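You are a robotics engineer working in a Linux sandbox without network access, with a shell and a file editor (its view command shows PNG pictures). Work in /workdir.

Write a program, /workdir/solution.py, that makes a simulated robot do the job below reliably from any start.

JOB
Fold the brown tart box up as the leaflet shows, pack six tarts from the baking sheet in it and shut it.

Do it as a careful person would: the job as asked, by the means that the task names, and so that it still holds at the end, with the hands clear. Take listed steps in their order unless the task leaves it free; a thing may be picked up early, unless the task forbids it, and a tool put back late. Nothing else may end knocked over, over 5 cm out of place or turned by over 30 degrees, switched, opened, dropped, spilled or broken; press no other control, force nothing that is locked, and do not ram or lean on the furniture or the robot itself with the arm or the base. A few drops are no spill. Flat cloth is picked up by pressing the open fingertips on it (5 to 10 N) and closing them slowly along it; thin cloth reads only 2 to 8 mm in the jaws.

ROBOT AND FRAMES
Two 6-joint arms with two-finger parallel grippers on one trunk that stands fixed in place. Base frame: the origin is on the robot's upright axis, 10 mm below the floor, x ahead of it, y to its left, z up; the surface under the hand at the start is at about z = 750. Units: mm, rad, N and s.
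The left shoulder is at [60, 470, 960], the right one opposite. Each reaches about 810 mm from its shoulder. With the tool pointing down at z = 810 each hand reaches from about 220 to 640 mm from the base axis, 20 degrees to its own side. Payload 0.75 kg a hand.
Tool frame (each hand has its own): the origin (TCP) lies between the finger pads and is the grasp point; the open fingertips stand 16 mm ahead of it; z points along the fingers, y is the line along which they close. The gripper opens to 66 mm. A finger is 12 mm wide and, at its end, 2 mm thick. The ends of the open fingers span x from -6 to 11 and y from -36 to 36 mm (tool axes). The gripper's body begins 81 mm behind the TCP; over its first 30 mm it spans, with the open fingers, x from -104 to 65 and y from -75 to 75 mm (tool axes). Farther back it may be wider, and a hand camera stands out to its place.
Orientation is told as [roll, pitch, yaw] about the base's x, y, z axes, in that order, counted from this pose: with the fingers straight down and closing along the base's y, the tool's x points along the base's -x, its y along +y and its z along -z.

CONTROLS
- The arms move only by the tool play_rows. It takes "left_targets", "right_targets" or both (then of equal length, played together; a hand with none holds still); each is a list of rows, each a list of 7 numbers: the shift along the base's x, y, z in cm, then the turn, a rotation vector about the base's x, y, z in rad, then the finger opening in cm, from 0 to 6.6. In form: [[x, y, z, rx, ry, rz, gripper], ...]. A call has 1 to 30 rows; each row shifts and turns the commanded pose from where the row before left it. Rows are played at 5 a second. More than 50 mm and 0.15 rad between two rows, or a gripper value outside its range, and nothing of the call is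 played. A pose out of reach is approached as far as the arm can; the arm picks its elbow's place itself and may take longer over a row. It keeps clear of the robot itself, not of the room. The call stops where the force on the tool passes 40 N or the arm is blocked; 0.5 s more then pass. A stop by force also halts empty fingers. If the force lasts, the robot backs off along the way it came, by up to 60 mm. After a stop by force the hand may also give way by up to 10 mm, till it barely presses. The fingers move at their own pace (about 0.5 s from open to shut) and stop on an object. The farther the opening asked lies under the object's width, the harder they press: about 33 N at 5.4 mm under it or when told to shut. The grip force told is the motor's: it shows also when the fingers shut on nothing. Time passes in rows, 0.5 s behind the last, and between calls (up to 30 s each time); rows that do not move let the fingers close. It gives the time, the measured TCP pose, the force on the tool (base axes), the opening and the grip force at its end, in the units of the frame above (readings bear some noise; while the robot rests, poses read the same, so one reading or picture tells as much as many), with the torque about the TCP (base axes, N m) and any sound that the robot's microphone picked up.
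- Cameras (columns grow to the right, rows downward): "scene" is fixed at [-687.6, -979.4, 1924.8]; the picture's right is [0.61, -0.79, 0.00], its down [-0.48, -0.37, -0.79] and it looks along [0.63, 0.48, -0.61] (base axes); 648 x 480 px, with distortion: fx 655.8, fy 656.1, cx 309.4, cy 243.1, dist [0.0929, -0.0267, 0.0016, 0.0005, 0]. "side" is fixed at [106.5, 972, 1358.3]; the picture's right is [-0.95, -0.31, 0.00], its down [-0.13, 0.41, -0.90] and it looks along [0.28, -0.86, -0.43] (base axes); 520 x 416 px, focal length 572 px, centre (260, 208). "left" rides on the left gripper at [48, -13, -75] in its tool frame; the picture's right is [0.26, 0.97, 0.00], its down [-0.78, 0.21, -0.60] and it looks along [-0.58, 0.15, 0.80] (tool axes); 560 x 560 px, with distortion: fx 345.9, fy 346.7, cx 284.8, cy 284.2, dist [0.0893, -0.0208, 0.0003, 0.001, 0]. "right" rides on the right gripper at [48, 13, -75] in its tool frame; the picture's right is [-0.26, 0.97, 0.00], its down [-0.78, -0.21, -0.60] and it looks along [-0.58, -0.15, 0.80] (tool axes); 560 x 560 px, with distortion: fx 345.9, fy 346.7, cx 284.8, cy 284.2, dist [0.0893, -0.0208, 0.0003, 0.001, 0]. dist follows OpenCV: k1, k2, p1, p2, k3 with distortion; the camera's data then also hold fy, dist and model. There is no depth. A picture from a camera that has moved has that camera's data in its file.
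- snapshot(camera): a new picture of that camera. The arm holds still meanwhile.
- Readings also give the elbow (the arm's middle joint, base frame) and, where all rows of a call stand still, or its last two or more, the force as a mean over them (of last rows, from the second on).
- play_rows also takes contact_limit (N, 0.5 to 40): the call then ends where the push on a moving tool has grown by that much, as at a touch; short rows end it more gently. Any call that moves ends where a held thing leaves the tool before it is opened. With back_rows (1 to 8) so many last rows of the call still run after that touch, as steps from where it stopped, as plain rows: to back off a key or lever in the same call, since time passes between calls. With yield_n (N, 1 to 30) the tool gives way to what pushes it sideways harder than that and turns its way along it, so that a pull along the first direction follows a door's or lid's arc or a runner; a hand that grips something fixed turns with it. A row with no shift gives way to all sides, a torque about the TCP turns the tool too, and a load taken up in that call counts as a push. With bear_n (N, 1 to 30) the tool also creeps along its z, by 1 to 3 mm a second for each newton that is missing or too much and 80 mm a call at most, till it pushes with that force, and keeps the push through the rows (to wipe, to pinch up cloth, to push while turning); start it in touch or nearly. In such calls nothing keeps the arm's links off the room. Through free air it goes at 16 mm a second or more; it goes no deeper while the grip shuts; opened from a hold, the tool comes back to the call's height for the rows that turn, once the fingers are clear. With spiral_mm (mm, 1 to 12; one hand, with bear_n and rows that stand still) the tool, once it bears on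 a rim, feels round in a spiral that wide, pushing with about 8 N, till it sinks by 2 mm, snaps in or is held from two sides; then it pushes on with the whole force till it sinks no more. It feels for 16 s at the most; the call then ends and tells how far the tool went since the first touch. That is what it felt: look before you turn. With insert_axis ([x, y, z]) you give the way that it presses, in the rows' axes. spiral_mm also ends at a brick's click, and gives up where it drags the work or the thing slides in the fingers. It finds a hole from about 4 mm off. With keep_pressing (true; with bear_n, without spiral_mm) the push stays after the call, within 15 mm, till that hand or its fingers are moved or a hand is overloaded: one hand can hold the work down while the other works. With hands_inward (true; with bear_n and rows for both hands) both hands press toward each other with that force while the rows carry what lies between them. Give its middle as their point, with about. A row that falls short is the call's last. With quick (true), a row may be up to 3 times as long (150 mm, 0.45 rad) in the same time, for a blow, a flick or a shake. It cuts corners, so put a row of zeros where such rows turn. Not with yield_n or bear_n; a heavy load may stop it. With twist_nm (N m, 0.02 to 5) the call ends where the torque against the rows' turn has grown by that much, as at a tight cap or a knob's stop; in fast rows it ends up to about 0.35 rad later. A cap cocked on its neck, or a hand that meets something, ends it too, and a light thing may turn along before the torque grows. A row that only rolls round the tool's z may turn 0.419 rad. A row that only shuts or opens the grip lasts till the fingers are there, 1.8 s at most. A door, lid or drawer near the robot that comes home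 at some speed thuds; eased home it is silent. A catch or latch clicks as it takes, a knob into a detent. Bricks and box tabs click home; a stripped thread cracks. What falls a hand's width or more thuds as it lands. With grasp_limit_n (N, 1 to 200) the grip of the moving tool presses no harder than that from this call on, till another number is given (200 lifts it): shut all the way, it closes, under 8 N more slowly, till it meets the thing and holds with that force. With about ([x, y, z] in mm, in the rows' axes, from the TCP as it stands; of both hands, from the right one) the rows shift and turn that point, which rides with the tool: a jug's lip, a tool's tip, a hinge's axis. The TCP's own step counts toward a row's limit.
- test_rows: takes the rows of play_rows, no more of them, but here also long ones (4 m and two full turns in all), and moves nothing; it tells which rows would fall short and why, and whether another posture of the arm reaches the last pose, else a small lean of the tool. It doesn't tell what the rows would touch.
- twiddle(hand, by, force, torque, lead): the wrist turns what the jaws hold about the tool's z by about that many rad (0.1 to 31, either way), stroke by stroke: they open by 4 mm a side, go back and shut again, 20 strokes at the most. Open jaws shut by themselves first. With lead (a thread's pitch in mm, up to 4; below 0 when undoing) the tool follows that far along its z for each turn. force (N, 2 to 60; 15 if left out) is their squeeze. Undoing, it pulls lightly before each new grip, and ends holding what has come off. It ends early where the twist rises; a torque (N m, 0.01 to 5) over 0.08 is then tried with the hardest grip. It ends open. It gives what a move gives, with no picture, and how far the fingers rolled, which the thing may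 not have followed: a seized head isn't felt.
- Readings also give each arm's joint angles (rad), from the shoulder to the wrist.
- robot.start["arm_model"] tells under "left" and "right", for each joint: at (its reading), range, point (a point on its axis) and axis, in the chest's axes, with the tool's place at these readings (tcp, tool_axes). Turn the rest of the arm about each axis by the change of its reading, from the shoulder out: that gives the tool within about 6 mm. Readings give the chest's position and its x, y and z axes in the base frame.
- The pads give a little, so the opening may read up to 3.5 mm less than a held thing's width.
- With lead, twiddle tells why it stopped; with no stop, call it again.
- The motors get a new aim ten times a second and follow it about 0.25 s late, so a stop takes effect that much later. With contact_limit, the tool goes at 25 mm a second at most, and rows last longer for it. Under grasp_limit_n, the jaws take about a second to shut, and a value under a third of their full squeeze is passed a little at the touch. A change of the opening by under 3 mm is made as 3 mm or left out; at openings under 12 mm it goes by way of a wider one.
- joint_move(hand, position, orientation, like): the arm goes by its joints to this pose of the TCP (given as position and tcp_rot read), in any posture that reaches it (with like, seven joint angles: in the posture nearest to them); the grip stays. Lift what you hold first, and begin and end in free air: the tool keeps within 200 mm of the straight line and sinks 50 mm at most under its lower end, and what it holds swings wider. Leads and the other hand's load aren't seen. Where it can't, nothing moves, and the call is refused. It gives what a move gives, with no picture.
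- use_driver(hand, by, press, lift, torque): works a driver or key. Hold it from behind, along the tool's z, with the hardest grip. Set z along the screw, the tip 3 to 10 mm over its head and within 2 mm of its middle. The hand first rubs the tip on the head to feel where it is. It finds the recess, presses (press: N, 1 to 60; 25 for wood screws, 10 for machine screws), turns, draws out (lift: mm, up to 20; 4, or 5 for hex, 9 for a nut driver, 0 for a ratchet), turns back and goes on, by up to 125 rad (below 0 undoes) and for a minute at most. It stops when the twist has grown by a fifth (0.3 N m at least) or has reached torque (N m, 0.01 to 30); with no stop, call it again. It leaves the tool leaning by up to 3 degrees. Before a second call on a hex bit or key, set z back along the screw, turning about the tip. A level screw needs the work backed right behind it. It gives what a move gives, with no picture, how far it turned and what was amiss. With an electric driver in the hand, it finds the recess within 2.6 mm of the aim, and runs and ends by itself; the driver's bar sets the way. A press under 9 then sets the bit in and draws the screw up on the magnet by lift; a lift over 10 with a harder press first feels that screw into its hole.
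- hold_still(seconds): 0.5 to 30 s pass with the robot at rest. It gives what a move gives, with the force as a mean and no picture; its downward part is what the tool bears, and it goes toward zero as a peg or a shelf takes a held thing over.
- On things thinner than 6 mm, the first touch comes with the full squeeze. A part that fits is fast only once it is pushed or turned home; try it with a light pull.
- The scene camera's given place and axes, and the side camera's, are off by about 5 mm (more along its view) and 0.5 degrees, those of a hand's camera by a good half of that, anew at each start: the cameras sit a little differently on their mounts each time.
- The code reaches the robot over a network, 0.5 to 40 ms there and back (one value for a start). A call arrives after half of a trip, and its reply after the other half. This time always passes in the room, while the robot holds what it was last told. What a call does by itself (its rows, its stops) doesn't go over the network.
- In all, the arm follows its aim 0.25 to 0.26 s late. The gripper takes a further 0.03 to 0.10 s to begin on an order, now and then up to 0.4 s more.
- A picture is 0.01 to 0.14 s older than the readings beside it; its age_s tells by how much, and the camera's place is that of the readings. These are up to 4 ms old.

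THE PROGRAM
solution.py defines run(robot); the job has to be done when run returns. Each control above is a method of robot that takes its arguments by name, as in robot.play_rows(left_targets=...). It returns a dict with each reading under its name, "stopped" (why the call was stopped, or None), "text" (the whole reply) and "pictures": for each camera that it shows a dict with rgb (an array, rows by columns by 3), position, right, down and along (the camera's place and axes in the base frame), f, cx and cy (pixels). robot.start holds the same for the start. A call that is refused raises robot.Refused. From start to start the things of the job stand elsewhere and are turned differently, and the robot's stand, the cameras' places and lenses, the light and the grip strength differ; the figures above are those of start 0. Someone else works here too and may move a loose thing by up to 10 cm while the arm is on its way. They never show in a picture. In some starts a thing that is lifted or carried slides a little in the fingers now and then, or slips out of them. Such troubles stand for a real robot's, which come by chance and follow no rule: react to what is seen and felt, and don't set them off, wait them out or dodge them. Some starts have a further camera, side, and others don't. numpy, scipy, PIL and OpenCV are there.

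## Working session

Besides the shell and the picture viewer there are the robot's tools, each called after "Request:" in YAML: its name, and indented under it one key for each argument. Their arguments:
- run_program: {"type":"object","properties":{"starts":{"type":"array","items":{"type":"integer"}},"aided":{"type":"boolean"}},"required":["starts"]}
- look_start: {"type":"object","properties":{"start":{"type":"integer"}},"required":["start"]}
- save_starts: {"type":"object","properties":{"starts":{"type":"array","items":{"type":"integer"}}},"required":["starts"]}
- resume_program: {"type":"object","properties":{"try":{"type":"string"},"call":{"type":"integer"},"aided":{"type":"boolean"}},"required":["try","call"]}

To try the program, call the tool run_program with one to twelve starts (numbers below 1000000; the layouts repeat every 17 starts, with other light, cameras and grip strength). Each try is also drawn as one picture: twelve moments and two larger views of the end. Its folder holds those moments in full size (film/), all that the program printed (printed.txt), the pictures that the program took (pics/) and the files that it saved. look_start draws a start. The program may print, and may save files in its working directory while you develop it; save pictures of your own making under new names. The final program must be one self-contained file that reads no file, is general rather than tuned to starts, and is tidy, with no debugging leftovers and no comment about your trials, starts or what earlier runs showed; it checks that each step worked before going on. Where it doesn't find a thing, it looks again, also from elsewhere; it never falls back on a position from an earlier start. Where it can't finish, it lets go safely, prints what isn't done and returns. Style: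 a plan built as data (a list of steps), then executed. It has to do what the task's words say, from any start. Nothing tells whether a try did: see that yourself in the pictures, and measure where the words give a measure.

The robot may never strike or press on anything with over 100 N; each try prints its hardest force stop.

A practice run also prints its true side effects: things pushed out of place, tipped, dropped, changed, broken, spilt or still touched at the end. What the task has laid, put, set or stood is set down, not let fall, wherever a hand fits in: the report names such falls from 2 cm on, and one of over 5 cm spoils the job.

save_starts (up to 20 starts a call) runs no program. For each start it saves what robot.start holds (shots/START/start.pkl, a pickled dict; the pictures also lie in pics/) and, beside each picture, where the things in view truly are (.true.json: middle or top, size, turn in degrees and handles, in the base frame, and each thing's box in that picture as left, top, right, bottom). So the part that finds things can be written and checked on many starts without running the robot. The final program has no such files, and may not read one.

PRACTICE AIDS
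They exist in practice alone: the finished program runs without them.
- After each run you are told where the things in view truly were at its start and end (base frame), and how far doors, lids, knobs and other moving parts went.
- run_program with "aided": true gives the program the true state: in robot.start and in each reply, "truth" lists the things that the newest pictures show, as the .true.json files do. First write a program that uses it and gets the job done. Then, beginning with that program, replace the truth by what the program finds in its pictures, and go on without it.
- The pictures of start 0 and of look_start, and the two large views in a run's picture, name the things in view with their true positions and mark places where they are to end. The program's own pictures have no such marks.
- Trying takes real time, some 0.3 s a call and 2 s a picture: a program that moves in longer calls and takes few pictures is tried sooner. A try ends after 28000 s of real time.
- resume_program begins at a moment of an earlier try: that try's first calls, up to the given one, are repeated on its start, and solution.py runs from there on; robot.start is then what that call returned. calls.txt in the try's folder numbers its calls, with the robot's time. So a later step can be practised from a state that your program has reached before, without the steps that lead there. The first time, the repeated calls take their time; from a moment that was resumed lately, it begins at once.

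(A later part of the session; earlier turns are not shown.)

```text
truly, at the start (base frame, mm): brown tart box middle [261.0, -219.0, 747.0], turned -179.0 degrees; tart middle [373.0, 194.0, 760.0], turned -57.0 degrees; brown tart box inside top [261.0, -221.0, 749.0], turned -179.0 degrees; tart middle [422.0, 251.0, 760.0], turned 17.0 degrees; tart middle [391.0, 80.0, 760.0], turned -94.0 degrees; tart middle [488.0, 194.0, 760.0], turned 54.0 degrees; tart middle [324.0, 137.0, 760.0], turned -131.0 degrees; tart middle [440.0, 137.0, 760.0], turned -20.0 degrees; brown tart box left front ear middle [392.0, -110.0, 747.0], turned to -0.0 degrees (shut 90.0, open 0.0); brown tart box front wall middle [260.0, -112.0, 747.0], turned to -0.0 degrees (shut 90.0, open 0.0); brown tart box wall top middle [259.0, -83.0, 747.0], turned to -0.0 degrees (shut 90.0, open 0.0); brown tart box inner wall middle [259.0, -55.0, 747.0], turned to -0.0 degrees (shut 90.0, open 0.0); brown tart box left side middle [393.0, -217.0, 747.0], turned to 0.0 degrees (shut 90.0, open 0.0); baking sheet middle [406.0, 166.0, 751.0], turned -41.0 degrees; brown tart box left back ear middle [395.0, -324.0, 747.0], turned to 0.0 degrees (shut 90.0, open 0.0); brown tart box back wall middle [263.0, -327.0, 747.0], turned to -0.0 degrees (shut 90.0, open 0.0)
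truly, at the end (base frame, mm): brown tart box middle [427.0, -357.0, 747.0], turned -168.0 degrees; tart middle [373.0, 194.0, 760.0], turned -57.0 degrees; brown tart box inside top [427.0, -359.0, 749.0], turned -168.0 degrees; tart middle [422.0, 251.0, 760.0], turned 17.0 degrees; tart middle [391.0, 80.0, 760.0], turned -94.0 degrees; tart middle [488.0, 194.0, 760.0], turned 54.0 degrees; tart middle [324.0, 137.0, 760.0], turned -131.0 degrees; tart middle [440.0, 137.0, 760.0], turned -20.0 degrees; brown tart box wall top middle [410.0, -280.0, 799.0], turned to 82.0 degrees (shut 90.0, open 0.0); brown tart box inner wall middle [411.0, -284.0, 774.0], turned to 97.2 degrees (shut 90.0, open 0.0); brown tart box front wall middle [409.0, -277.0, 773.0], turned to 89.5 degrees (shut 90.0, open 0.0); brown tart box right side middle [322.0, -380.0, 773.0], turned to 89.4 degrees (shut 90.0, open 0.0); brown tart box left front ear middle [485.0, -264.0, 773.0], turned to 89.6 degrees (shut 90.0, open 0.0); brown tart box right back ear middle [367.0, -454.0, 773.0], turned to 81.2 degrees (shut 90.0, open 0.0); brown tart box left side middle [531.0, -334.0, 773.0], turned to 90.2 degrees (shut 90.0, open 0.0); brown tart box left back ear middle [520.0, -421.0, 773.0], turned to 81.7 degrees (shut 90.0, open 0.0)
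truly, parts that move: brown tart box left front ear turns from 90 (shut) to 0 (open) degrees: -0 at the start, -18.3 to 132.6 on the way, 89.6 at the end; brown tart box front wall turns from 90 (shut) to 0 (open) degrees: -0 at the start, -4.5 to 90.6 on the way, 89.5 at the end; brown tart box wall top turns from 90 (shut) to 0 (open) degrees: -0 at the start, -0 to 82.1 on the way, 82 at the end; brown tart box inner wall turns from 90 (shut) to 0 (open) degrees: -0 at the start, -1 to 122.5 on the way, 97.2 at the end; brown tart box left side turns from 90 (shut) to 0 (open) degrees: 0 at the start, 0 to 142.9 on the way, 90.2 at the end; brown tart box left back ear turns from 90 (shut) to 0 (open) degrees: 0 at the start, -18.3 to 144.9 on the way, 81.7 at the end; brown tart box back wall turns from 90 (shut) to 0 (open) degrees: -0 at the start, -1.2 to 6.9 on the way, -0 at the end; brown tart box lid turns from 90 (shut) to 0 (open) degrees: 0 at the start, -0.2 to 0.1 on the way, 0 at the end

start 24: the program ran to its end; ended at 1104 s after 548 calls; force stops 1, the hardest at 41 N; side effects: tart box right back ear is still touched; picture: runs/069_start24/film.png
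truly, at the start (base frame, mm): brown tart box middle [359.0, -227.0, 742.0], turned -173.0 degrees; tart middle [471.0, 154.0, 755.0], turned -17.0 degrees; brown tart box inside top [359.0, -229.0, 743.0], turned -173.0 degrees; tart middle [420.0, 87.0, 755.0], turned -91.0 degrees; tart middle [453.0, 274.0, 755.0], turned 20.0 degrees; tart middle [402.0, 207.0, 755.0], turned -54.0 degrees; tart middle [350.0, 140.0, 755.0], turned -128.0 degrees; tart middle [523.0, 220.0, 755.0], turned 57.0 degrees; brown tart box wall top middle [343.0, -92.0, 742.0], turned to -0.0 degrees (shut 90.0, open 0.0); brown tart box inner wall middle [340.0, -64.0, 742.0], turned to -0.0 degrees (shut 90.0, open 0.0); brown tart box front wall middle [347.0, -121.0, 742.0], turned to -0.0 degrees (shut 90.0, open 0.0); baking sheet middle [436.0, 180.0, 745.0], turned -38.0 degrees; brown tart box right front ear middle [216.0, -136.0, 742.0], turned to -0.0 degrees (shut 90.0, open 0.0); brown tart box left front ear middle [478.0, -105.0, 742.0], turned to -0.0 degrees (shut 90.0, open 0.0); brown tart box right side middle [228.0, -243.0, 742.0], turned to 0.0 degrees (shut 90.0, open 0.0); brown tart box left side middle [491.0, -212.0, 742.0], turned to 0.0 degrees (shut 90.0, open 0.0)
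truly, at the end (base frame, mm): brown tart box middle [299.0, -377.0, 742.0], turned 103.0 degrees; tart middle [471.0, 154.0, 755.0], turned -17.0 degrees; brown tart box inside top [298.0, -378.0, 743.0], turned 103.0 degrees; tart middle [420.0, 87.0, 755.0], turned -91.0 degrees; tart middle [453.0, 274.0, 755.0], turned 20.0 degrees; tart middle [402.0, 207.0, 755.0], turned -54.0 degrees; tart middle [350.0, 140.0, 755.0], turned -128.0 degrees; tart middle [523.0, 220.0, 755.0], turned 57.0 degrees; brown tart box left back ear middle [221.0, -510.0, 767.0], turned to -1.7 degrees (shut 90.0, open 0.0); brown tart box left side middle [325.0, -484.0, 767.0], turned to 82.4 degrees (shut 90.0, open 0.0); brown tart box back wall middle [195.0, -402.0, 742.0], turned to -0.0 degrees (shut 90.0, open 0.0); brown tart box left front ear middle [401.0, -437.0, 771.0], turned to 76.7 degrees (shut 90.0, open 0.0); brown tart box right back ear middle [187.0, -317.0, 768.0], turned to 53.6 degrees (shut 90.0, open 0.0); brown tart box left lid wing middle [121.0, -545.0, 741.0], turned to 0.1 degrees (shut 90.0, open 0.0); brown tart box lid middle [96.0, -426.0, 741.0], turned to -0.8 degrees (shut 90.0, open 0.0); brown tart box right side middle [274.0, -272.0, 767.0], turned to 86.8 degrees (shut 90.0, open 0.0)
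truly, parts that move: brown tart box wall top turns from 90 (shut) to 0 (open) degrees: -0 at the start, -0 to 0.1 on the way, 0.1 at the end; brown tart box inner wall turns from 90 (shut) to 0 (open) degrees: -0 at the start, -0 to 0.2 on the way, 0.2 at the end; brown tart box front wall turns from 90 (shut) to 0 (open) degrees: -0 at the start, -0.1 to 0.3 on the way, -0 at the end; brown tart box right front ear turns from 90 (shut) to 0 (open) degrees: -0 at the start, -78.8 to 104 on the way, 58.3 at the end; brown tart box left front ear turns from 90 (shut) to 0 (open) degrees: -0 at the start, -16.6 to 134.8 on the way, 76.7 at the end; brown tart box right side turns from 90 (shut) to 0 (open) degrees: 0 at the start, 0 to 163.1 on the way, 86.8 at the end; brown tart box left side turns from 90 (shut) to 0 (open) degrees: 0 at the start, 0 to 142.2 on the way, 82.4 at the end; brown tart box right back ear turns from 90 (shut) to 0 (open) degrees: 0 at the start, -78.8 to 71.9 on the way, 53.6 at the end

start 25: the program ran to its end; ended at 1847 s after 938 calls; force stops 0; side effects: none; picture: runs/069_start25/film.png
truly, at the start (base frame, mm): brown tart box middle [441.0, -288.0, 742.0], turned -169.0 degrees; tart middle [383.0, 31.0, 755.0], turned 153.0 degrees; brown tart box inside top [441.0, -290.0, 743.0], turned -169.0 degrees; tart middle [462.0, 38.0, 755.0], turned 79.0 degrees; tart middle [535.0, 128.0, 755.0], turned 42.0 degrees; tart middle [376.0, 115.0, 755.0], turned -170.0 degrees; tart middle [542.0, 45.0, 755.0], turned 5.0 degrees; tart middle [455.0, 122.0, 755.0], turned 116.0 degrees; brown tart box front wall middle [420.0, -183.0, 742.0], turned to -0.0 degrees (shut 90.0, open 0.0); brown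 tart box wall top middle [414.0, -155.0, 742.0], turned to -0.0 degrees (shut 90.0, open 0.0); brown tart box inner wall middle [409.0, -127.0, 742.0], turned to -0.0 degrees (shut 90.0, open 0.0); brown tart box right front ear middle [290.0, -208.0, 742.0], turned to -0.0 degrees (shut 90.0, open 0.0); brown tart box right side middle [311.0, -314.0, 742.0], turned to 0.0 degrees (shut 90.0, open 0.0); brown tart box left front ear middle [550.0, -157.0, 742.0], turned to -0.0 degrees (shut 90.0, open 0.0); baking sheet middle [459.0, 80.0, 746.0], turned 95.0 degrees; brown tart box left side middle [570.0, -263.0, 742.0], turned to 0.0 degrees (shut 90.0, open 0.0)
truly, at the end (base frame, mm): brown tart box middle [354.0, -273.0, 742.0], turned 167.0 degrees; tart middle [383.0, 31.0, 755.0], turned 153.0 degrees; brown tart box inside top [354.0, -275.0, 744.0], turned 167.0 degrees; tart middle [462.0, 38.0, 755.0], turned 79.0 degrees; tart middle [535.0, 128.0, 755.0], turned 42.0 degrees; tart middle [376.0, 115.0, 755.0], turned -170.0 degrees; tart middle [542.0, 45.0, 755.0], turned 5.0 degrees; tart middle [455.0, 122.0, 755.0], turned 116.0 degrees; brown tart box inner wall middle [374.0, -188.0, 794.0], turned to 76.7 degrees (shut 90.0, open 0.0); brown tart box wall top middle [379.0, -164.0, 786.0], turned to 40.1 degrees (shut 90.0, open 0.0); brown tart box front wall middle [376.0, -179.0, 763.0], turned to 53.0 degrees (shut 90.0, open 0.0); brown tart box left front ear middle [449.0, -212.0, 769.0], turned to 85.0 degrees (shut 90.0, open 0.0); brown tart box right front ear middle [295.0, -178.0, 769.0], turned to 86.1 degrees (shut 90.0, open 0.0); brown tart box left side middle [460.0, -297.0, 768.0], turned to 86.7 degrees (shut 90.0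, open 0.0); brown tart box right side middle [249.0, -249.0, 768.0], turned to 86.7 degrees (shut 90.0, open 0.0); brown tart box left back ear middle [414.0, -372.0, 769.0], turned to 81.3 degrees (shut 90.0, open 0.0)
truly, parts that move: brown tart box front wall turns from 90 (shut) to 0 (open) degrees: -0 at the start, -0.5 to 90.6 on the way, 53 at the end; brown tart box wall top turns from 90 (shut) to 0 (open) degrees: -0 at the start, -0 to 77.6 on the way, 40.1 at the end; brown tart box inner wall turns from 90 (shut) to 0 (open) degrees: -0 at the start, -0 to 145.7 on the way, 76.7 at the end; brown tart box right front ear turns from 90 (shut) to 0 (open) degrees: -0 at the start, -30.3 to 151.1 on the way, 86.1 at the end; brown tart box right side turns from 90 (shut) to 0 (open) degrees: 0 at the start, -0.1 to 149.2 on the way, 86.7 at the end; brown tart box left front ear turns from 90 (shut) to 0 (open) degrees: -0 at the start, -17.5 to 139.4 on the way, 85 at the end; brown tart box left side turns from 90 (shut) to 0 (open) degrees: 0 at the start, 0 to 142.6 on the way, 86.7 at the end; brown tart box back wall turns from 90 (shut) to 0 (open) degrees: -0 at the start, -0.2 to 0.2 on the way, -0 at the end

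start 26: the program ran to its end; ended at 2299 s after 1143 calls; force stops 12, the hardest at 51 N; side effects: none; picture: runs/069_start26/film.png
truly, at the start (base frame, mm): brown tart box middle [338.0, -264.0, 744.0], turned -152.0 degrees; tart middle [428.0, 162.0, 757.0], turned -171.0 degrees; brown tart box inside top [339.0, -266.0, 746.0], turned -152.0 degrees; tart middle [325.0, 196.0, 757.0], turned 152.0 degrees; tart middle [397.0, 229.0, 757.0], turned 115.0 degrees; tart middle [356.0, 129.0, 757.0], turned -134.0 degrees; tart middle [459.0, 95.0, 757.0], turned -97.0 degrees; tart middle [386.0, 62.0, 757.0], turned -60.0 degrees; baking sheet middle [392.0, 145.0, 748.0], turned -155.0 degrees; brown tart box front wall middle [289.0, -169.0, 744.0], turned to -0.0 degrees (shut 90.0, open 0.0); brown tart box wall top middle [275.0, -144.0, 744.0], turned to -0.0 degrees (shut 90.0, open 0.0); brown tart box inner wall middle [262.0, -118.0, 744.0], turned to -0.0 degrees (shut 90.0, open 0.0); brown tart box left front ear middle [405.0, -108.0, 744.0], turned to -0.0 degrees (shut 90.0, open 0.0); brown tart box left side middle [455.0, -203.0, 744.0], turned to 0.0 degrees (shut 90.0, open 0.0); brown tart box right side middle [221.0, -326.0, 744.0], turned to 0.0 degrees (shut 90.0, open 0.0); brown tart box back wall middle [388.0, -359.0, 744.0], turned to -0.0 degrees (shut 90.0, open 0.0)
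truly, at the end (base frame, mm): brown tart box middle [363.0, -220.0, 744.0], turned 162.0 degrees; tart middle [454.0, 169.0, 757.0], turned -159.0 degrees; brown tart box inside top [363.0, -222.0, 746.0], turned 162.0 degrees; tart middle [345.0, 180.0, 757.0], turned 164.0 degrees; tart middle [409.0, 228.0, 757.0], turned 127.0 degrees; tart middle [390.0, 121.0, 757.0], turned -122.0 degrees; tart middle [498.0, 110.0, 757.0], turned -85.0 degrees; tart middle [436.0, 64.0, 757.0], turned -49.0 degrees; brown tart box inner wall middle [390.0, -136.0, 798.0], turned to 71.5 degrees (shut 90.0, open 0.0); brown tart box wall top middle [397.0, -113.0, 788.0], turned to 39.8 degrees (shut 90.0, open 0.0); brown tart box front wall middle [393.0, -128.0, 764.0], turned to 52.4 degrees (shut 90.0, open 0.0); brown tart box left front ear middle [462.0, -167.0, 771.0], turned to 85.6 degrees (shut 90.0, open 0.0); brown tart box right front ear middle [313.0, -120.0, 770.0], turned to 86.1 degrees (shut 90.0, open 0.0); brown tart box left side middle [466.0, -253.0, 770.0], turned to 87.7 degrees (shut 90.0, open 0.0); brown tart box right side middle [261.0, -188.0, 770.0], turned to 88.3 degrees (shut 90.0, open 0.0); brown tart box left back ear middle [414.0, -322.0, 771.0], turned to 83.9 degrees (shut 90.0, open 0.0)
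truly, parts that move: brown tart box front wall turns from 90 (shut) to 0 (open) degrees: -0 at the start, -4.3 to 93 on the way, 52.4 at the end; brown tart box wall top turns from 90 (shut) to 0 (open) degrees: -0 at the start, -0.2 to 70.8 on the way, 39.8 at the end; brown tart box inner wall turns from 90 (shut) to 0 (open) degrees: -0 at the start, -2 to 121.2 on the way, 71.5 at the end; brown tart box left front ear turns from 90 (shut) to 0 (open) degrees: -0 at the start, -37.8 to 136.5 on the way, 85.6 at the end; brown tart box left side turns from 90 (shut) to 0 (open) degrees: 0 at the start, 0 to 150.4 on the way, 87.7 at the end; brown tart box right side turns from 90 (shut) to 0 (open) degrees: 0 at the start, -0.1 to 156.2 on the way, 88.3 at the end; brown tart box back wall turns from 90 (shut) to 0 (open) degrees: -0 at the start, -0.2 to 1.8 on the way, 0 at the end; brown tart box right back ear turns from 90 (shut) to 0 (open) degrees: 0 at the start, -62.7 to 145.5 on the way, 82.1 at the end

start 27: the program ran to its end; ended at 2528 s after 1242 calls; force stops 5, the hardest at 46 N; side effects: none; picture: runs/069_start27/film.png
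truly, at the start (base frame, mm): brown tart box middle [362.0, -92.0, 747.0], turned -152.0 degrees; tart middle [402.0, 257.0, 760.0], turned -14.0 degrees; brown tart box inside top [363.0, -94.0, 748.0], turned -152.0 degrees; tart middle [283.0, 237.0, 760.0], turned -125.0 degrees; tart middle [450.0, 326.0, 760.0], turned 60.0 degrees; tart middle [331.0, 306.0, 760.0], turned -51.0 degrees; tart middle [378.0, 375.0, 760.0], turned 23.0 degrees; tart middle [354.0, 188.0, 760.0], turned -88.0 degrees; brown tart box front wall middle [313.0, 3.0, 747.0], turned to -0.0 degrees (shut 90.0, open 0.0); brown tart box wall top middle [299.0, 29.0, 747.0], turned to -0.0 degrees (shut 90.0, open 0.0); brown tart box inner wall middle [286.0, 54.0, 747.0], turned to -0.0 degrees (shut 90.0, open 0.0); brown tart box left front ear middle [430.0, 64.0, 747.0], turned to -0.0 degrees (shut 90.0, open 0.0); brown tart box left side middle [480.0, -31.0, 747.0], turned to 0.0 degrees (shut 90.0, open 0.0); baking sheet middle [366.0, 281.0, 750.0], turned -35.0 degrees; brown tart box right front ear middle [196.0, -58.0, 747.0], turned to -0.0 degrees (shut 90.0, open 0.0); brown tart box right side middle [245.0, -153.0, 747.0], turned to 0.0 degrees (shut 90.0, open 0.0)
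truly, at the end (base frame, mm): brown tart box middle [353.0, -227.0, 747.0], turned -180.0 degrees; tart middle [402.0, 257.0, 760.0], turned -14.0 degrees; brown tart box inside top [353.0, -229.0, 748.0], turned -180.0 degrees; tart middle [283.0, 237.0, 760.0], turned -125.0 degrees; tart middle [450.0, 326.0, 760.0], turned 60.0 degrees; tart middle [331.0, 306.0, 760.0], turned -51.0 degrees; tart middle [378.0, 375.0, 760.0], turned 23.0 degrees; tart middle [354.0, 188.0, 760.0], turned -88.0 degrees; brown tart box inner wall middle [352.0, -110.0, 801.0], turned to 48.3 degrees (shut 90.0, open 0.0); brown tart box wall top middle [352.0, -100.0, 776.0], turned to 38.0 degrees (shut 90.0, open 0.0); brown tart box left front ear middle [435.0, -142.0, 777.0], turned to 77.9 degrees (shut 90.0, open 0.0); brown tart box front wall middle [353.0, -123.0, 760.0], turned to 30.1 degrees (shut 90.0, open 0.0); brown tart box right front ear middle [274.0, -147.0, 774.0], turned to 86.7 degrees (shut 90.0, open 0.0); brown tart box left side middle [464.0, -226.0, 772.0], turned to 79.9 degrees (shut 90.0, open 0.0); brown tart box right side middle [245.0, -227.0, 772.0], turned to 87.4 degrees (shut 90.0, open 0.0); brown tart box left back ear middle [437.0, -310.0, 777.0], turned to 79.9 degrees (shut 90.0, open 0.0)
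truly, parts that move: brown tart box front wall turns from 90 (shut) to 0 (open) degrees: -0 at the start, -4.3 to 91.4 on the way, 30.1 at the end; brown tart box wall top turns from 90 (shut) to 0 (open) degrees: -0 at the start, -0 to 70.6 on the way, 38 at the end; brown tart box inner wall turns from 90 (shut) to 0 (open) degrees: -0 at the start, -1.2 to 93.7 on the way, 48.3 at the end; brown tart box left front ear turns from 90 (shut) to 0 (open) degrees: -0 at the start, -21.1 to 132.6 on the way, 77.9 at the end; brown tart box left side turns from 90 (shut) to 0 (open) degrees: 0 at the start, 0 to 145.6 on the way, 79.9 at the end; brown tart box right front ear turns from 90 (shut) to 0 (open) degrees: -0 at the start, -49.7 to 149.6 on the way, 86.7 at the end; brown tart box right side turns from 90 (shut) to 0 (open) degrees: 0 at the start, 0 to 154.5 on the way, 87.4 at the end; brown tart box back wall turns from 90 (shut) to 0 (open) degrees: -0 at the start, -0.3 to 0.2 on the way, -0 at the end

start 28: the program ran to its end; ended at 2501 s after 1310 calls; force stops 4, the hardest at 41 N; side effects: none; picture: runs/069_start28/film.png
truly, at the start (base frame, mm): brown tart box middle [341.0, -203.0, 746.0], turned 167.0 degrees; tart middle [506.0, 239.0, 759.0], turned 75.0 degrees; brown tart box inside top [341.0, -205.0, 748.0], turned 167.0 degrees; tart middle [477.0, 158.0, 759.0], turned 1.0 degrees; tart middle [406.0, 184.0, 759.0], turned -36.0 degrees; tart middle [435.0, 265.0, 759.0], turned 38.0 degrees; tart middle [449.0, 78.0, 759.0], turned -73.0 degrees; tart middle [377.0, 103.0, 759.0], turned -110.0 degrees; brown tart box front wall middle [366.0, -99.0, 746.0], turned to -0.0 degrees (shut 90.0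, open 0.0); brown tart box wall top middle [372.0, -70.0, 746.0], turned to -0.0 degrees (shut 90.0, open 0.0); brown tart box inner wall middle [379.0, -43.0, 746.0], turned to -0.0 degrees (shut 90.0, open 0.0); brown tart box right front ear middle [237.0, -68.0, 746.0], turned to -0.0 degrees (shut 90.0, open 0.0); brown tart box right side middle [213.0, -173.0, 746.0], turned to 0.0 degrees (shut 90.0, open 0.0); brown tart box left front ear middle [494.0, -128.0, 746.0], turned to -0.0 degrees (shut 90.0, open 0.0); baking sheet middle [442.0, 171.0, 750.0], turned -20.0 degrees; brown tart box left side middle [470.0, -233.0, 746.0], turned to 0.0 degrees (shut 90.0, open 0.0)
truly, at the end (base frame, mm): brown tart box middle [327.0, -55.0, 746.0], turned 177.0 degrees; tart middle [385.0, -95.0, 758.0], turned -121.0 degrees; brown tart box inside top [327.0, -56.0, 748.0], turned 177.0 degrees; tart middle [266.0, -86.0, 758.0], turned -116.0 degrees; tart middle [328.0, -90.0, 758.0], turned 87.0 degrees; tart middle [389.0, -33.0, 758.0], turned -9.0 degrees; tart middle [269.0, -24.0, 758.0], turned 38.0 degrees; tart middle [329.0, -30.0, 758.0], turned -73.0 degrees; tart box leaflet middle [683.0, -337.0, 877.0], turned -96.0 degrees; brown tart box left back ear middle [400.0, -138.0, 772.0], turned to 89.5 degrees (shut 90.0, open 0.0); brown tart box back wall middle [322.0, -137.0, 772.0], turned to 87.6 degrees (shut 90.0, open 0.0); brown tart box left lid wing middle [428.0, -65.0, 774.0], turned to 90.2 degrees (shut 90.0, open 0.0); brown tart box left side middle [433.0, -61.0, 772.0], turned to 90.0 degrees (shut 90.0, open 0.0); brown tart box lid middle [327.0, -62.0, 794.0], turned to 94.5 degrees (shut 90.0, open 0.0); brown tart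 box right back ear middle [245.0, -128.0, 771.0], turned to 89.5 degrees (shut 90.0, open 0.0); baking sheet middle [442.0, 171.0, 750.0], turned -20.0 degrees
truly, parts that move: brown tart box front wall turns from 90 (shut) to 0 (open) degrees: -0 at the start, -4.3 to 91.2 on the way, 89.7 at the end; brown tart box wall top turns from 90 (shut) to 0 (open) degrees: -0 at the start, -0 to 80.5 on the way, 75.3 at the end; brown tart box inner wall turns from 90 (shut) to 0 (open) degrees: -0 at the start, -1.2 to 121.5 on the way, 103.7 at the end; brown tart box right front ear turns from 90 (shut) to 0 (open) degrees: -0 at the start, -29 to 149.1 on the way, 89.6 at the end; brown tart box right side turns from 90 (shut) to 0 (open) degrees: 0 at the start, 0 to 147.2 on the way, 91.2 at the end; brown tart box left front ear turns from 90 (shut) to 0 (open) degrees: -0 at the start, -67.8 to 139.7 on the way, 89.6 at the end; brown tart box left side turns from 90 (shut) to 0 (open) degrees: 0 at the start, 0 to 159.1 on the way, 90 at the end; brown tart box back wall turns from 90 (shut) to 0 (open) degrees: -0 at the start, -1.3 to 90.2 on the way, 87.6 at the end
```

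```bash
cd /workdir && python3 dev/sum.py 069 1 6 | cut -c1-330
```

```text
== 069_start17
1#89: FS=4; FS=23; FS=49; mv(4>24 292,-228,-7) FS=49; FS=86; 
2#181: mv(-67>23 428,-252,-6) NS=0; NS=0; #221!40N BACK NS=0; NS=0; NS=2; NS=24; mv(-1>24 420,-258,0) NS=24; NS=51; NS=91; 
3#339: FFE=77; 
4#359: mv(0>25 420,-258,0) NFE=-32; NFE=86; 
5#394: FBE=82; 
6#414: mv(1>23 452,-270,-10) NBE=-27; NBE=83; FAILED the fold does not hold end #998 t=1971 real 2051 cpu 82
== 069_start18
1#91: FS=6; #123!40N BACK FS=16; FS=34; mv(5>24 300,-192,-5) FS=34; FS=76; #201!47N BACK FS=86; 
2#209: mv(-88>19 428,-300,-1) NS=0; NS=4; NS=24; mv(1>24 428,-300,-2) NS=24; NS=52; NS=92 NBE=6(-39); 
3#314: mv(-32>24 380,-318,0) FFE=-12; #343!47N BACK FFE=80; 
4#351: mv(3>25 420,-312,0) NFE=-39; NFE=87; 
5#388: FBE=84; 
6#409: mv(-6>24 420,-210,0) NBE=-28; NBE=82; FAILED the box is not to be seen end #783 t=1540 real 1493 cpu 115
== 069_start19
1#87: FS=0; FS=4; FS=24; FS=55; FS=91 FBE=2(-38); 
2#179: mv(-61>-2 380,-288,-20) NS=0; stay(-3) #202!40N BACK NS=-0; mv(1>6 400,-252,-6) NS=4(-0); stay(5) #233!40N BACK NS=4(-0); stay(6) #248!40N BACK NS=4(-0); stay(6) #264!40N BACK NS=-0; mv(4>11 405,-255,-8) NS=4(0); stay(6) #293!40N BACK NS=4(-0); stay(6) #308!40N BACK NS=4(-0); mv(6>9 403,-261,-8) NS=4(0); stay(6) #336!40N 
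== 069_start20
1#89: mv(-5>23 340,-192,-17) FS=0; FS=6; FS=25; FS=52; FS=89 FBE=2(-30); 
2#178: mv(-52>21 412,-132,-14) NS=4(0); #201!41N BACK NS=4(-0); #216!40N BACK NS=-0; #232!40N BACK NS=-0; #248!40N BACK FFE=-20(-30) NS=-0; FFE=-20(-30) NS=26(22); mv(4>23 408,-138,-14) NS=26(22); NS=40; mv(6>23 392,-150,-15) NS=40; NS=81; NS=91; 
3#364: mv(-24>25 368,-150,0) FFE=-22; FFE=75; 
4#399: mv(5>24 380,-162,-6) NFE=-29; NFE=95(87); 
5#434: FBE=81 NFE=93(87); 
6#455: NBE=86; FAILED the fold does not hold end #1076 t=2108 real 2103 cpu 105
== 069_start21
1#88: FS=0 OFF(8.,8.,0); FS=2 OFF(8.,8.,0); FS=21 OFF(8.,9.,0); FS=44 OFF(8.,8.,0); FS=83 FW=23(0) OFF(9.,9.,0); 
2#185: mv(-58>4 380,-150,-24) NS=0 OFF(8.,6.,0); mv(3>7 376,-153,-28) NS=0; stay(3) NS=0; mv(-7>8 388,-150,-21) NS=0 OFF(8.,6.,-0); NS=0 OFF(8.,6.,-0); mv(-5>7 392,-150,-19) NS=0 OFF(8.,6.,1); mv(4>8 385,-152,-23) NS=0 OFF(8.,6.,-0); NS=0 OFF(8.,6.,0); mv(-12>4 380,-162,-22) NS=0; mv(3>7 378,-153,-26) NS=0; stay(5) NS=0; mv(-1>8
3#630: mv(-44>24 340,-168,0) FFE=1 OFF(9.,4.,-0); FFE=78 OFF(9.,3.,0); 
4#665: mv(-11>24 380,-168,-6) NFE=-7 OFF(10.,4.,-0); NFE=81 OFF(8.,8.,-0); 
5#700: FBE=83 OFF(8.,8.,-0); 
6#720: mv(-7>22 392,-168,-10) NBE=-6 OFF(10.,4.,0); NBE=82 OFF(10.,5.,1); FAILED the box is not to be seen end #1202 t=2435 real 2360 cpu 234
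== 069_start22
1#91: mv(-1000>24 368,-150,2) FS=0; FS=0; FS=0; FS=2; FS=17; mv(-15>24 352,-150,-1) FS=17; FS=38; #220!41N BACK FS=83; 
2#228: mv(-73>24 420,-138,-1) NS=0; NS=0; NS=0; NS=0; mv(7>25 440,-150,-2) NS=0; NS=0; NS=0; NS=0; mv(6>25 452,-168,-1) NS=0; NS=0; NS=0; NS=0; NS=0; NS=0; NS=0; NS=0; NS=0; NS=4(0); NS=0; NS=0; FAILED the fold does not hold end #558 t=1184 real 1067 cpu 69
== 069_start23
1#89: FS=0; mv(7>25 272,-222,0) FS=0; FS=0; FS=0; mv(4>25 272,-222,-1) FS=0; FS=3; #203!40N BACK FS=13; mv(-5>24 272,-210,-4) FS=13; FS=35; FS=83; 
2#266: mv(-89>9 408,-228,-6) NS=0; mv(4>8 400,-210,-9) NS=0; stay(6) NS=0; mv(-1>8 400,-198,-9) NS=0; NS=0; mv(-1>7 400,-192,-8) NS=0; NS=0; mv(4>8 401,-182,-7) NS=0; NS=11; mv(-1>18 400,-228,-7) NS=11; NS=26; NS=49; mv(6>24 392,-258,-5) NS=49; #477!44N BACK NS=81; mv(-11>25 388,-258,0) NS=81 NW=8(0); NS=96 NFE=3(-42) NW=6(0); 
3#523: mv(-17>25 348,-258,0) FFE=-3 NFE=3(-42); FFE=76; 
4#558: mv(0>25 392,-288,0) NFE=-42; NS=93(83) NFE=60(76) NBE=-39(-27) OFF(15.,13.,19) 56/487; NFE=76; 
5#610: FBE=83; 
6#630: mv(-26>23 388,-180,0) NBE=-33; NBE=82; FAILED the fold does not hold end #1591 t=3180 real 3002 cpu 191
== 069_start24
1#88: mv(2>24 340,-228,6) FS=0; FS=0; FS=0; FS=0; FS=1; FS=12; mv(-10>24 292,-240,5) FS=12; #209!41N BACK FS=34; FS=83; 
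2#239: mv(-75>18 420,-318,-4) NS=0; NS=0; mv(4>18 420,-192,-5) NS=0; NS=2; mv(0>21 420,-312,-3) NS=2; NS=24; mv(-10>24 412,-300,-3) NS=24; NS=50; NS=80; mv(1>25 408,-312,0) NS=80; NS=96 NBE=3(-44); 
3#424: mv(-17>24 360,-312,0) FFE=-1; FFE=78; 
4#459: mv(3>25 400,-300,0) NFE=-44; FS=90(82) NS=95(86) NFE=83(58) NBE=-43(58) OFF(-26.,100.,81) 42/555; FS=91(82) NFE=83(58) NBE=-43(56) OFF(-22.,98.,82) 47/537; FS=91(82) FBE=52(-2) NFE=81(58) NBE=-43(55) OFF(-18.,96.,82) 70/514; FS=111(82) FFE=88(77) NS=95(87) NFE=80(58) NBE=-43(54) OFF(-31.,84.,91) 111/545; FAILED the box is
== 069_start25
1#91: mv(-6>23 352,-240,11) FS=0; FS=4; FS=21; mv(-16>20 420,-240,10) FS=21; FS=43; FS=83; 
2#196: mv(2>25 432,-228,0) NS=0; NS=0; NS=4; NS=27; NS=55; NS=86; 
3#304: mv(5>25 448,-228,0) FFE=-4; FFE=79; 
4#339: NFE=94(86); 
5#359: FBE=83; 
6#379: NBE=83; FAILED the fold does not hold end #938 t=1847 real 1935 cpu 78
== 069_start26
1#89: mv(-1003>15 288,-192,28) FS=0; FS=2; FS=10; FS=28; mv(1>11 272,-180,27) FS=28; FS=56; FS=87 FBE=2(-18); 
2#211: mv(-79>24 420,-198,0) FBE=7(-18) NS=0; #234!40N BACK FBE=6(-18) NS=0; #249!40N BACK FBE=7(-18) NS=-0; #264!40N BACK FBE=6(-18) NS=-0; #279!40N BACK FBE=6(-18) NS=-0; #294!40N BACK FBE=6(-18) NS=-0; #309!40N BACK FBE=6(-18) NS=-0; #324!40N BACK FBE=6(-18) NS=-0; #339!40N BACK FBE=0(-18) NS=4(-0); NS=10(5); mv(6>25 468,-210
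3#467: mv(-12>25 428,-228,0) FFE=-14; FFE=80; 
4#504: NFE=56(72) OFF(13.,72.,48) 13/455; NFE=72; 
5#539: FBE=85; 
6#560: mv(-7>24 452,-258,0) NBE=-31; NBE=83; FAILED the fold does not hold end #1143 t=2299 real 2240 cpu 159
== 069_start27
1#88: mv(-1003>19 308,-120,28) FS=0; FS=0; FS=0; mv(2>17 300,-120,29) FS=0; FS=0; FS=0; mv(2>17 300,-120,29) FS=0; FS=6; FS=24; mv(-13>22 308,-102,29) FS=24; FS=48; FS=84; 
2#297: mv(-73>24 432,-150,0) NS=0; NS=3; #339!41N BACK NS=3; NS=24; NS=51; mv(-1000>24 408,-168,-2) NS=50; NS=82; NS=90 NFE=4(-25); 
3#443: FFE=75 NFE=3(-25); FFE=78 NFE=1(-25); 
4#483: mv(5>25 440,-198,0) NFE=6(-25); NFE=87; 
5#518: FBE=81; 
6#538: NBE=81; FAILED the fold does not hold end #1242 t=2528 real 2498 cpu 246
== 069_start28
1#91: FS=3; FS=14; FS=35; FS=80; FS=94; 
2#192: mv(-74>22 420,-282,-10) NS=-0; #214!41N BACK NS=-0; #229!40N BACK NS=-0; #245!40N BACK NS=-0; #260!40N BACK NS=-0; FFE=-27(-36) NS=24; mv(5>24 412,-288,-6) NS=24; NS=48; NS=86; 
3#344: mv(0>25 388,-288,0) FFE=-28; FFE=80; 
4#379: mv(6>24 392,-300,-6) NFE=-12; NFE=86; 
5#414: FBE=83; 
6#434: mv(-18>23 412,-210,-6) NBE=-12; NBE=80; end #1310 t=2501 real 2368 cpu 119
```

```bash
cd /workdir && python3 dev/sum.py 069 7 23 | grep -v "^1[23]#[0-9]*: *$" | sed 's/ OFF([^)]*)//g; s/mv([^)]*)/mv/g' | tr '\n' ' ' | sed 's/== /\n== /g' | cut -c1-900
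```

```text
== 069_start17 7#449: c2=7 c3=-1; c2=15 c3=7(2);  8#484: c2=16(11) c3=3(8); mv c2=18(11) c3=1(8); c2=22(10) c3=1(15); c2=19(9) c3=9(21); c2=20(9) c3=12(24);  9#563: c2=31(19) c3=36(49);  10#587: c2=32(21) c3=59(70);  11#610: mv c1=-0 c2=30(21) c3=61(70); c1=20 c2=45(22) c3=47(70); c1=31 c2=29(22) c3=63(70); c1=45 c2=32(22) c3=58(69);  13#674: c2=33(22) c3=58(69) FS=86;  14#689: mv c1=44 c2=30(22) c3=61(69); c1=52 c2=45(39) c3=66(73); c1=52 c2=40 c3=73; c1=52 c2=40 c3=73; c1=52 c2=44(40) c3=69(73); c1=52 c2=40 c3=73; c1=52 c2=40 c3=73; FAILED the fold does not hold end #998 t=1971 real 2051 cpu 82 
== 069_start18 7#444: c2=7 c3=1; c2=17 c3=3;  8#479: c2=16(11) c3=6(10); mv c2=16(11) c3=10; c2=18(10) c3=11(17); c2=22(10) c3=11(22); c2=25(10) c3=14(30);  9#558: c2=43(17) c3=27(53);  10#581: c2=42(18) c3=49(72);  11#604: c1=0 c2=37(18) c3=53(72); c1=21 c2=35(18) c3=55(72); c1=39;  13#654: mv c2=26(18) c3=62(70) FS=72; c2=30(18) c3=60(70) FS=86;  14#684: mv c1=37 c2=23(18) c3=65(70) NBE=90(82); #718!40N BACK c1=88(61) c2=84(18) c3=96(73) NFE=80(88) NBE=90(82) 6/726; c1=81(51) c2=69(18) c3=88(73) NBE=90(82) 6/735; c1=51 c2=39(18) c3=73 NBE=90(82) 4/732; c1=79(51) c2=69(18) c3=88(73) NBE=90(82) 6/689; FAILED the box is not to be seen end #783 t=1540 real 1493 cpu 115 
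== 069_start19 FAILED the fold does not hold end #587 t=1069 real 917 cpu 72 
== 069_start20 7#475: mv c2=0 c3=0; c2=8 c3=-1; c2=18 c3=5(-1);  8#526: mv c2=18 c3=3(-1); c2=12 c3=14(10); c2=10 c3=16; c2=10 c3=20; c2=15(9) c3=21(25);  9#605: mv c2=17(9) c3=20(25); c2=37(17) c3=30(48);  10#643: c2=48(22) c3=42(65);  11#666: c1=18 c2=48(23) c3=40(65); mv c1=15 c2=52(22) c3=34(65) NFE=94(86); c1=28 c2=53(23) c3=38(65) NFE=92(86); c1=44 c2=51(23) c3=36(63) NFE=94(87);  12#731: mv NS=75; NS=91;  14#761: mv c1=42 c2=23 c3=67(63); c1=52 c2=38 c3=72; c1=52 c2=40 c3=72; c1=58(52) c2=45(40) c3=62(72) FFE=79(86) FBE=73(80) NFE=79(88); c1=52 c2=40 c3=72 FFE=79(86) NFE=79(87); #985!40N BACK c1=92(52) c2=60(40) c3=96(58) flap=24(0) 265/608; c1=52 c2=32(40) c3=66(58) FFE=79(86) NFE=79(88); mv c1=52 c2=40 c3=58 FFE=79(86) NFE=78(88); c1=52 c2=40 c3=72 FFE=79(86) NFE=78(88); FAILED the fold does not hold end #1076 t=2108 real 2103 cpu 105 
== 069_start21 7#755: mv c2=0 c3=0; c2=5(0) c3=-6(-0); c2=0 c3=-0; c2=11 c3=-1; mv c2=11 c3=-1; c2=20 c3=-1;  8#852: c2=13 c3=10; mv c2=19(13) c3=5(10); c2=23(11) c3=4(16); c2=25(10) c3=7(22); c2=20(10) c3=18(27);  9#931: c2=42(25) c3=27(45);  10#954: c2=46(29) c3=45(62);  11#977: c1=-0 c2=41(29) c3=49(62); c1=0 c2=38(29) c3=52(62); mv c1=-0 c2=40(29) c3=50(62); c1=0 c2=39(29) c3=51(62); c1=21 c2=36(30) c3=55(62); c1=42;  12#1076: c2=19(30) c3=69(60) NS=84;  13#1091: c2=19(30) c3=71(60) FS=83;  14#1106: mv c1=39 c2=30 c3=60; #1136!49N BACK #1137!40N c1=55 c2=40(33) c3=69(62) 37/557; c1=49 c2=39(29) c3=31(62) 179/421; c1=64(49) c2=46(29) c3=85(62) NBE=1(80) 196/496; c1=62(49) c2=53(29) c3=76(62) NBE=1(80) 199/493; FAILED the box is not to be seen end #1202 t=2435 real 2360 cpu 234 
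== 069_start22 FAILED the fold does not hold end #558 t=1184 real 1067 cpu 69 
== 069_start23 7#665: mv c2=0 c3=0; c2=13(9) c3=-6(-1); c2=18 c3=-1;  8#715: mv c2=18 c3=-1; c2=3(12) c3=17(6); c2=11 c3=15; c2=16(10) c3=12(18); mv c2=19(10) c3=9(18); c2=24(10) c3=9(26);  9#809: c2=40(20) c3=28(48);  10#833: c2=45(22) c3=46(69);  11#856: c1=-0 c2=35(22) c3=57(69); mv c1=0 c2=32(22) c3=59(69); c1=22 c2=42(22) c3=51(69); c1=38;  12#921: c2=30(22) c3=57(66) NS=89;  13#936: c2=34(22) c3=55(66) FS=84;  14#951: mv c1=33 c2=33(22) c3=57(66); BACK('the hand is held up') c1=47 c2=15(22) c3=69(62) NFE=77(86); #1008!40N BACK c1=87(48) c2=87(22) c3=96(70) FFE=74(81) NFE=75(86) NBE=1(82) 133/665; c1=48 c2=34(22) c3=58(70); mv c1=48 c2=47(22) c3=47(69); c1=52 c2=39 c3=72; c1=52 c2=40 c3=72; c1=52 c2=46(40) c3=67(72); #1237 heard: click, click c1=90 c2=73(82) c3=97 FFE=83(90);  15#1252:  16#1252: mv FW=1; FW=11; FW=42; FW=94;  17#1325: mv FW=101(94) NW=0; FW=101(94) NW=0; FW=101(94) 
== 069_start24 FAILED the box is not to be seen end #548 t=1104 real 1105 cpu 89 
== 069_start25 7#400: c2=15(1) c3=1(14); c2=22(2) c3=9(28);  8#433: c2=15(0) c3=23(37); c2=17(0) c3=26(44);  9#465: c2=22(3) c3=46(65);  10#488: c2=32(3) c3=56(85);  11#511: c1=16 c2=33(4) c3=56(85); mv c1=15 c2=29(3) c3=62(85); c1=32 c2=27(4) c3=64(85); c1=47 c2=19(3) c3=64(80);  12#577: c2=15(3) c3=69(80) NS=87;  13#592: c2=16(3) c3=67(80) FS=84;  14#607: mv c1=45 c2=15(3) c3=70(80); c1=53 c2=30(34) c3=82 FFE=77(84) NFE=77(86); c1=53 c2=36 c3=80 FFE=76(85) NFE=76(86); c1=53 c2=37 c3=74(80) FFE=77(85) NFE=77(86); c1=53 c2=38 c3=78 FFE=77(85) NFE=79(86); mv c1=52 c2=38 c3=78 FFE=78(84) NFE=79(86); c1=53 c2=34(39) c3=77 FFE=76(85) NFE=76(86); c1=53 c2=32(40) c3=77 FFE=78(85) NFE=77(86); FAILED the fold does not hold end #938 t=1847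 real 1935 cpu 78 
== 069_start26 7#596: c2=12 c3=3(-1); #623!51N BACK c2=22 c3=0;  8#631: c2=12 c3=4(-0); c2=7(11) c3=6(0); c2=11 c3=9; c2=18(10) c3=7(14); c2=19(10) c3=7(15); c2=16(8) c3=10(16); c2=13(8) c3=13(17);  9#743: c2=38(22) c3=26(44);  10#767: c2=54(34) c3=35(58);  11#791: c1=20 c2=55(34) c3=33(58); mv c1=15 c2=47(34) c3=43(58) NBE=76(82); c1=33 c2=22(34) c3=67(56);  12#840: c2=42(34) c3=50(56) NS=86;  13#855: c2=54(34) c3=39(56) FS=88;  14#870: #877!40N BACK c1=25 c2=34 c3=52(56); mv c1=25 c2=43(34) c3=48(56); c1=34 c2=38(34) c3=51(56); #937!40N BACK c1=43(52) c2=49(34) c3=59 NFE=72(84) 16/559; c1=33(52) c2=41(34) c3=54(59) NFE=76(83) 263/442; c1=36(52) c2=42(34) c3=51(59) NFE=17(83) 257/402; mv c1=51 c2=34 c3=58; c1=52 c2=39 c3=72; c1=52 c2=40 c3=72; c1=52 c2=40 c3=72; FAILED the fold does not hold end #1143 t=2299 real 2240 cpu 159 
== 069_start27 7#559: mv c2=0 c3=0; c2=11 c3=-1; c2=21 c3=-0;  8#607: c2=3(11) c3=12(2); c2=10 c3=10; c2=16(10) c3=10(16); c2=23(10) c3=3(19); c2=20(10) c3=9(22);  9#687: c2=43(27) c3=23(42);  10#711: #725!46N BACK c2=46(35) c3=34(47); c2=49(38) c3=40(52);  11#755: c1=0 c2=52(38) c3=36(52); c1=0 c2=49(38) c3=39(52); c1=0 c2=48(38) c3=40(52); c1=0 c2=51(38) c3=36(52); c1=17 c2=48(38) c3=42(52); mv c1=17 c2=46(38) c3=43(52); c1=37 c2=26(38) c3=60(51);  13#872: mv c2=30(38) c3=60(51) FS=80; c2=30(38) c3=58(51) FS=85;  14#902: mv c1=34 c2=26(38) c3=62(51); #936!40N BACK c1=67(50) c2=52(38) c3=76(53) FS=95(84) 41/653; c1=50 c2=38 c3=53 FFE=76(83) FBE=74(80); mv c1=50 c2=38 c3=52 FFE=76(83); #998!40N BACK c1=66(44) c2=59(38) c3=62(53) 32/548; c1=44 c2=38 c3=48(53); mv c1=44 c2=50(38) c3=42(53); #1059!40N BACK c1=80(47) c2=76(38) c3=82(53) 24/507; c1=47 c2=46(38) c3=44(53) FS=94(84) NS=79(88) N
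== 069_start28 7#469: c2=12 c3=3(-1); c2=17 c3=3(-1);  8#504: c2=12 c3=13(9); mv c2=12 c3=9; c2=16(11) c3=13(17); c2=16(10) c3=15(20); c2=19(10) c3=12(23);  9#583: c2=45(25) c3=23(44);  10#607: c2=51(32) c3=40(58);  11#630: c1=18 c2=42(33) c3=48(58); c1=32 NBE=86(80); mv c1=31 NBE=86(80); c1=50;  12#694: NS=86;  14#709: mv c1=49 c2=36(32) c3=46(52); #764 heard: click, click c1=90 c2=64(80) c3=124(99) NBE=86(80);  15#777:  16#777: mv FW=0; FW=11; FW=39; FW=93;  17#852: mv NW=0; NW=32; mv NW=32; NW=94;  18#924: flap=24; mv flap=24; flap=60;  19#972: mv FBE=82; FBE=94;  20#1007: NBE=95;  21#1026: mv c4=-0; c4=27;  22#1066: mv ; T0 T1 T2 T2 T3 T4 T6  23#1276: c4=88 lid=90(94) flap=79(85) FBE=96(90) NW=31(93); end #1310 t=2501 real 2368 cpu 119 
```

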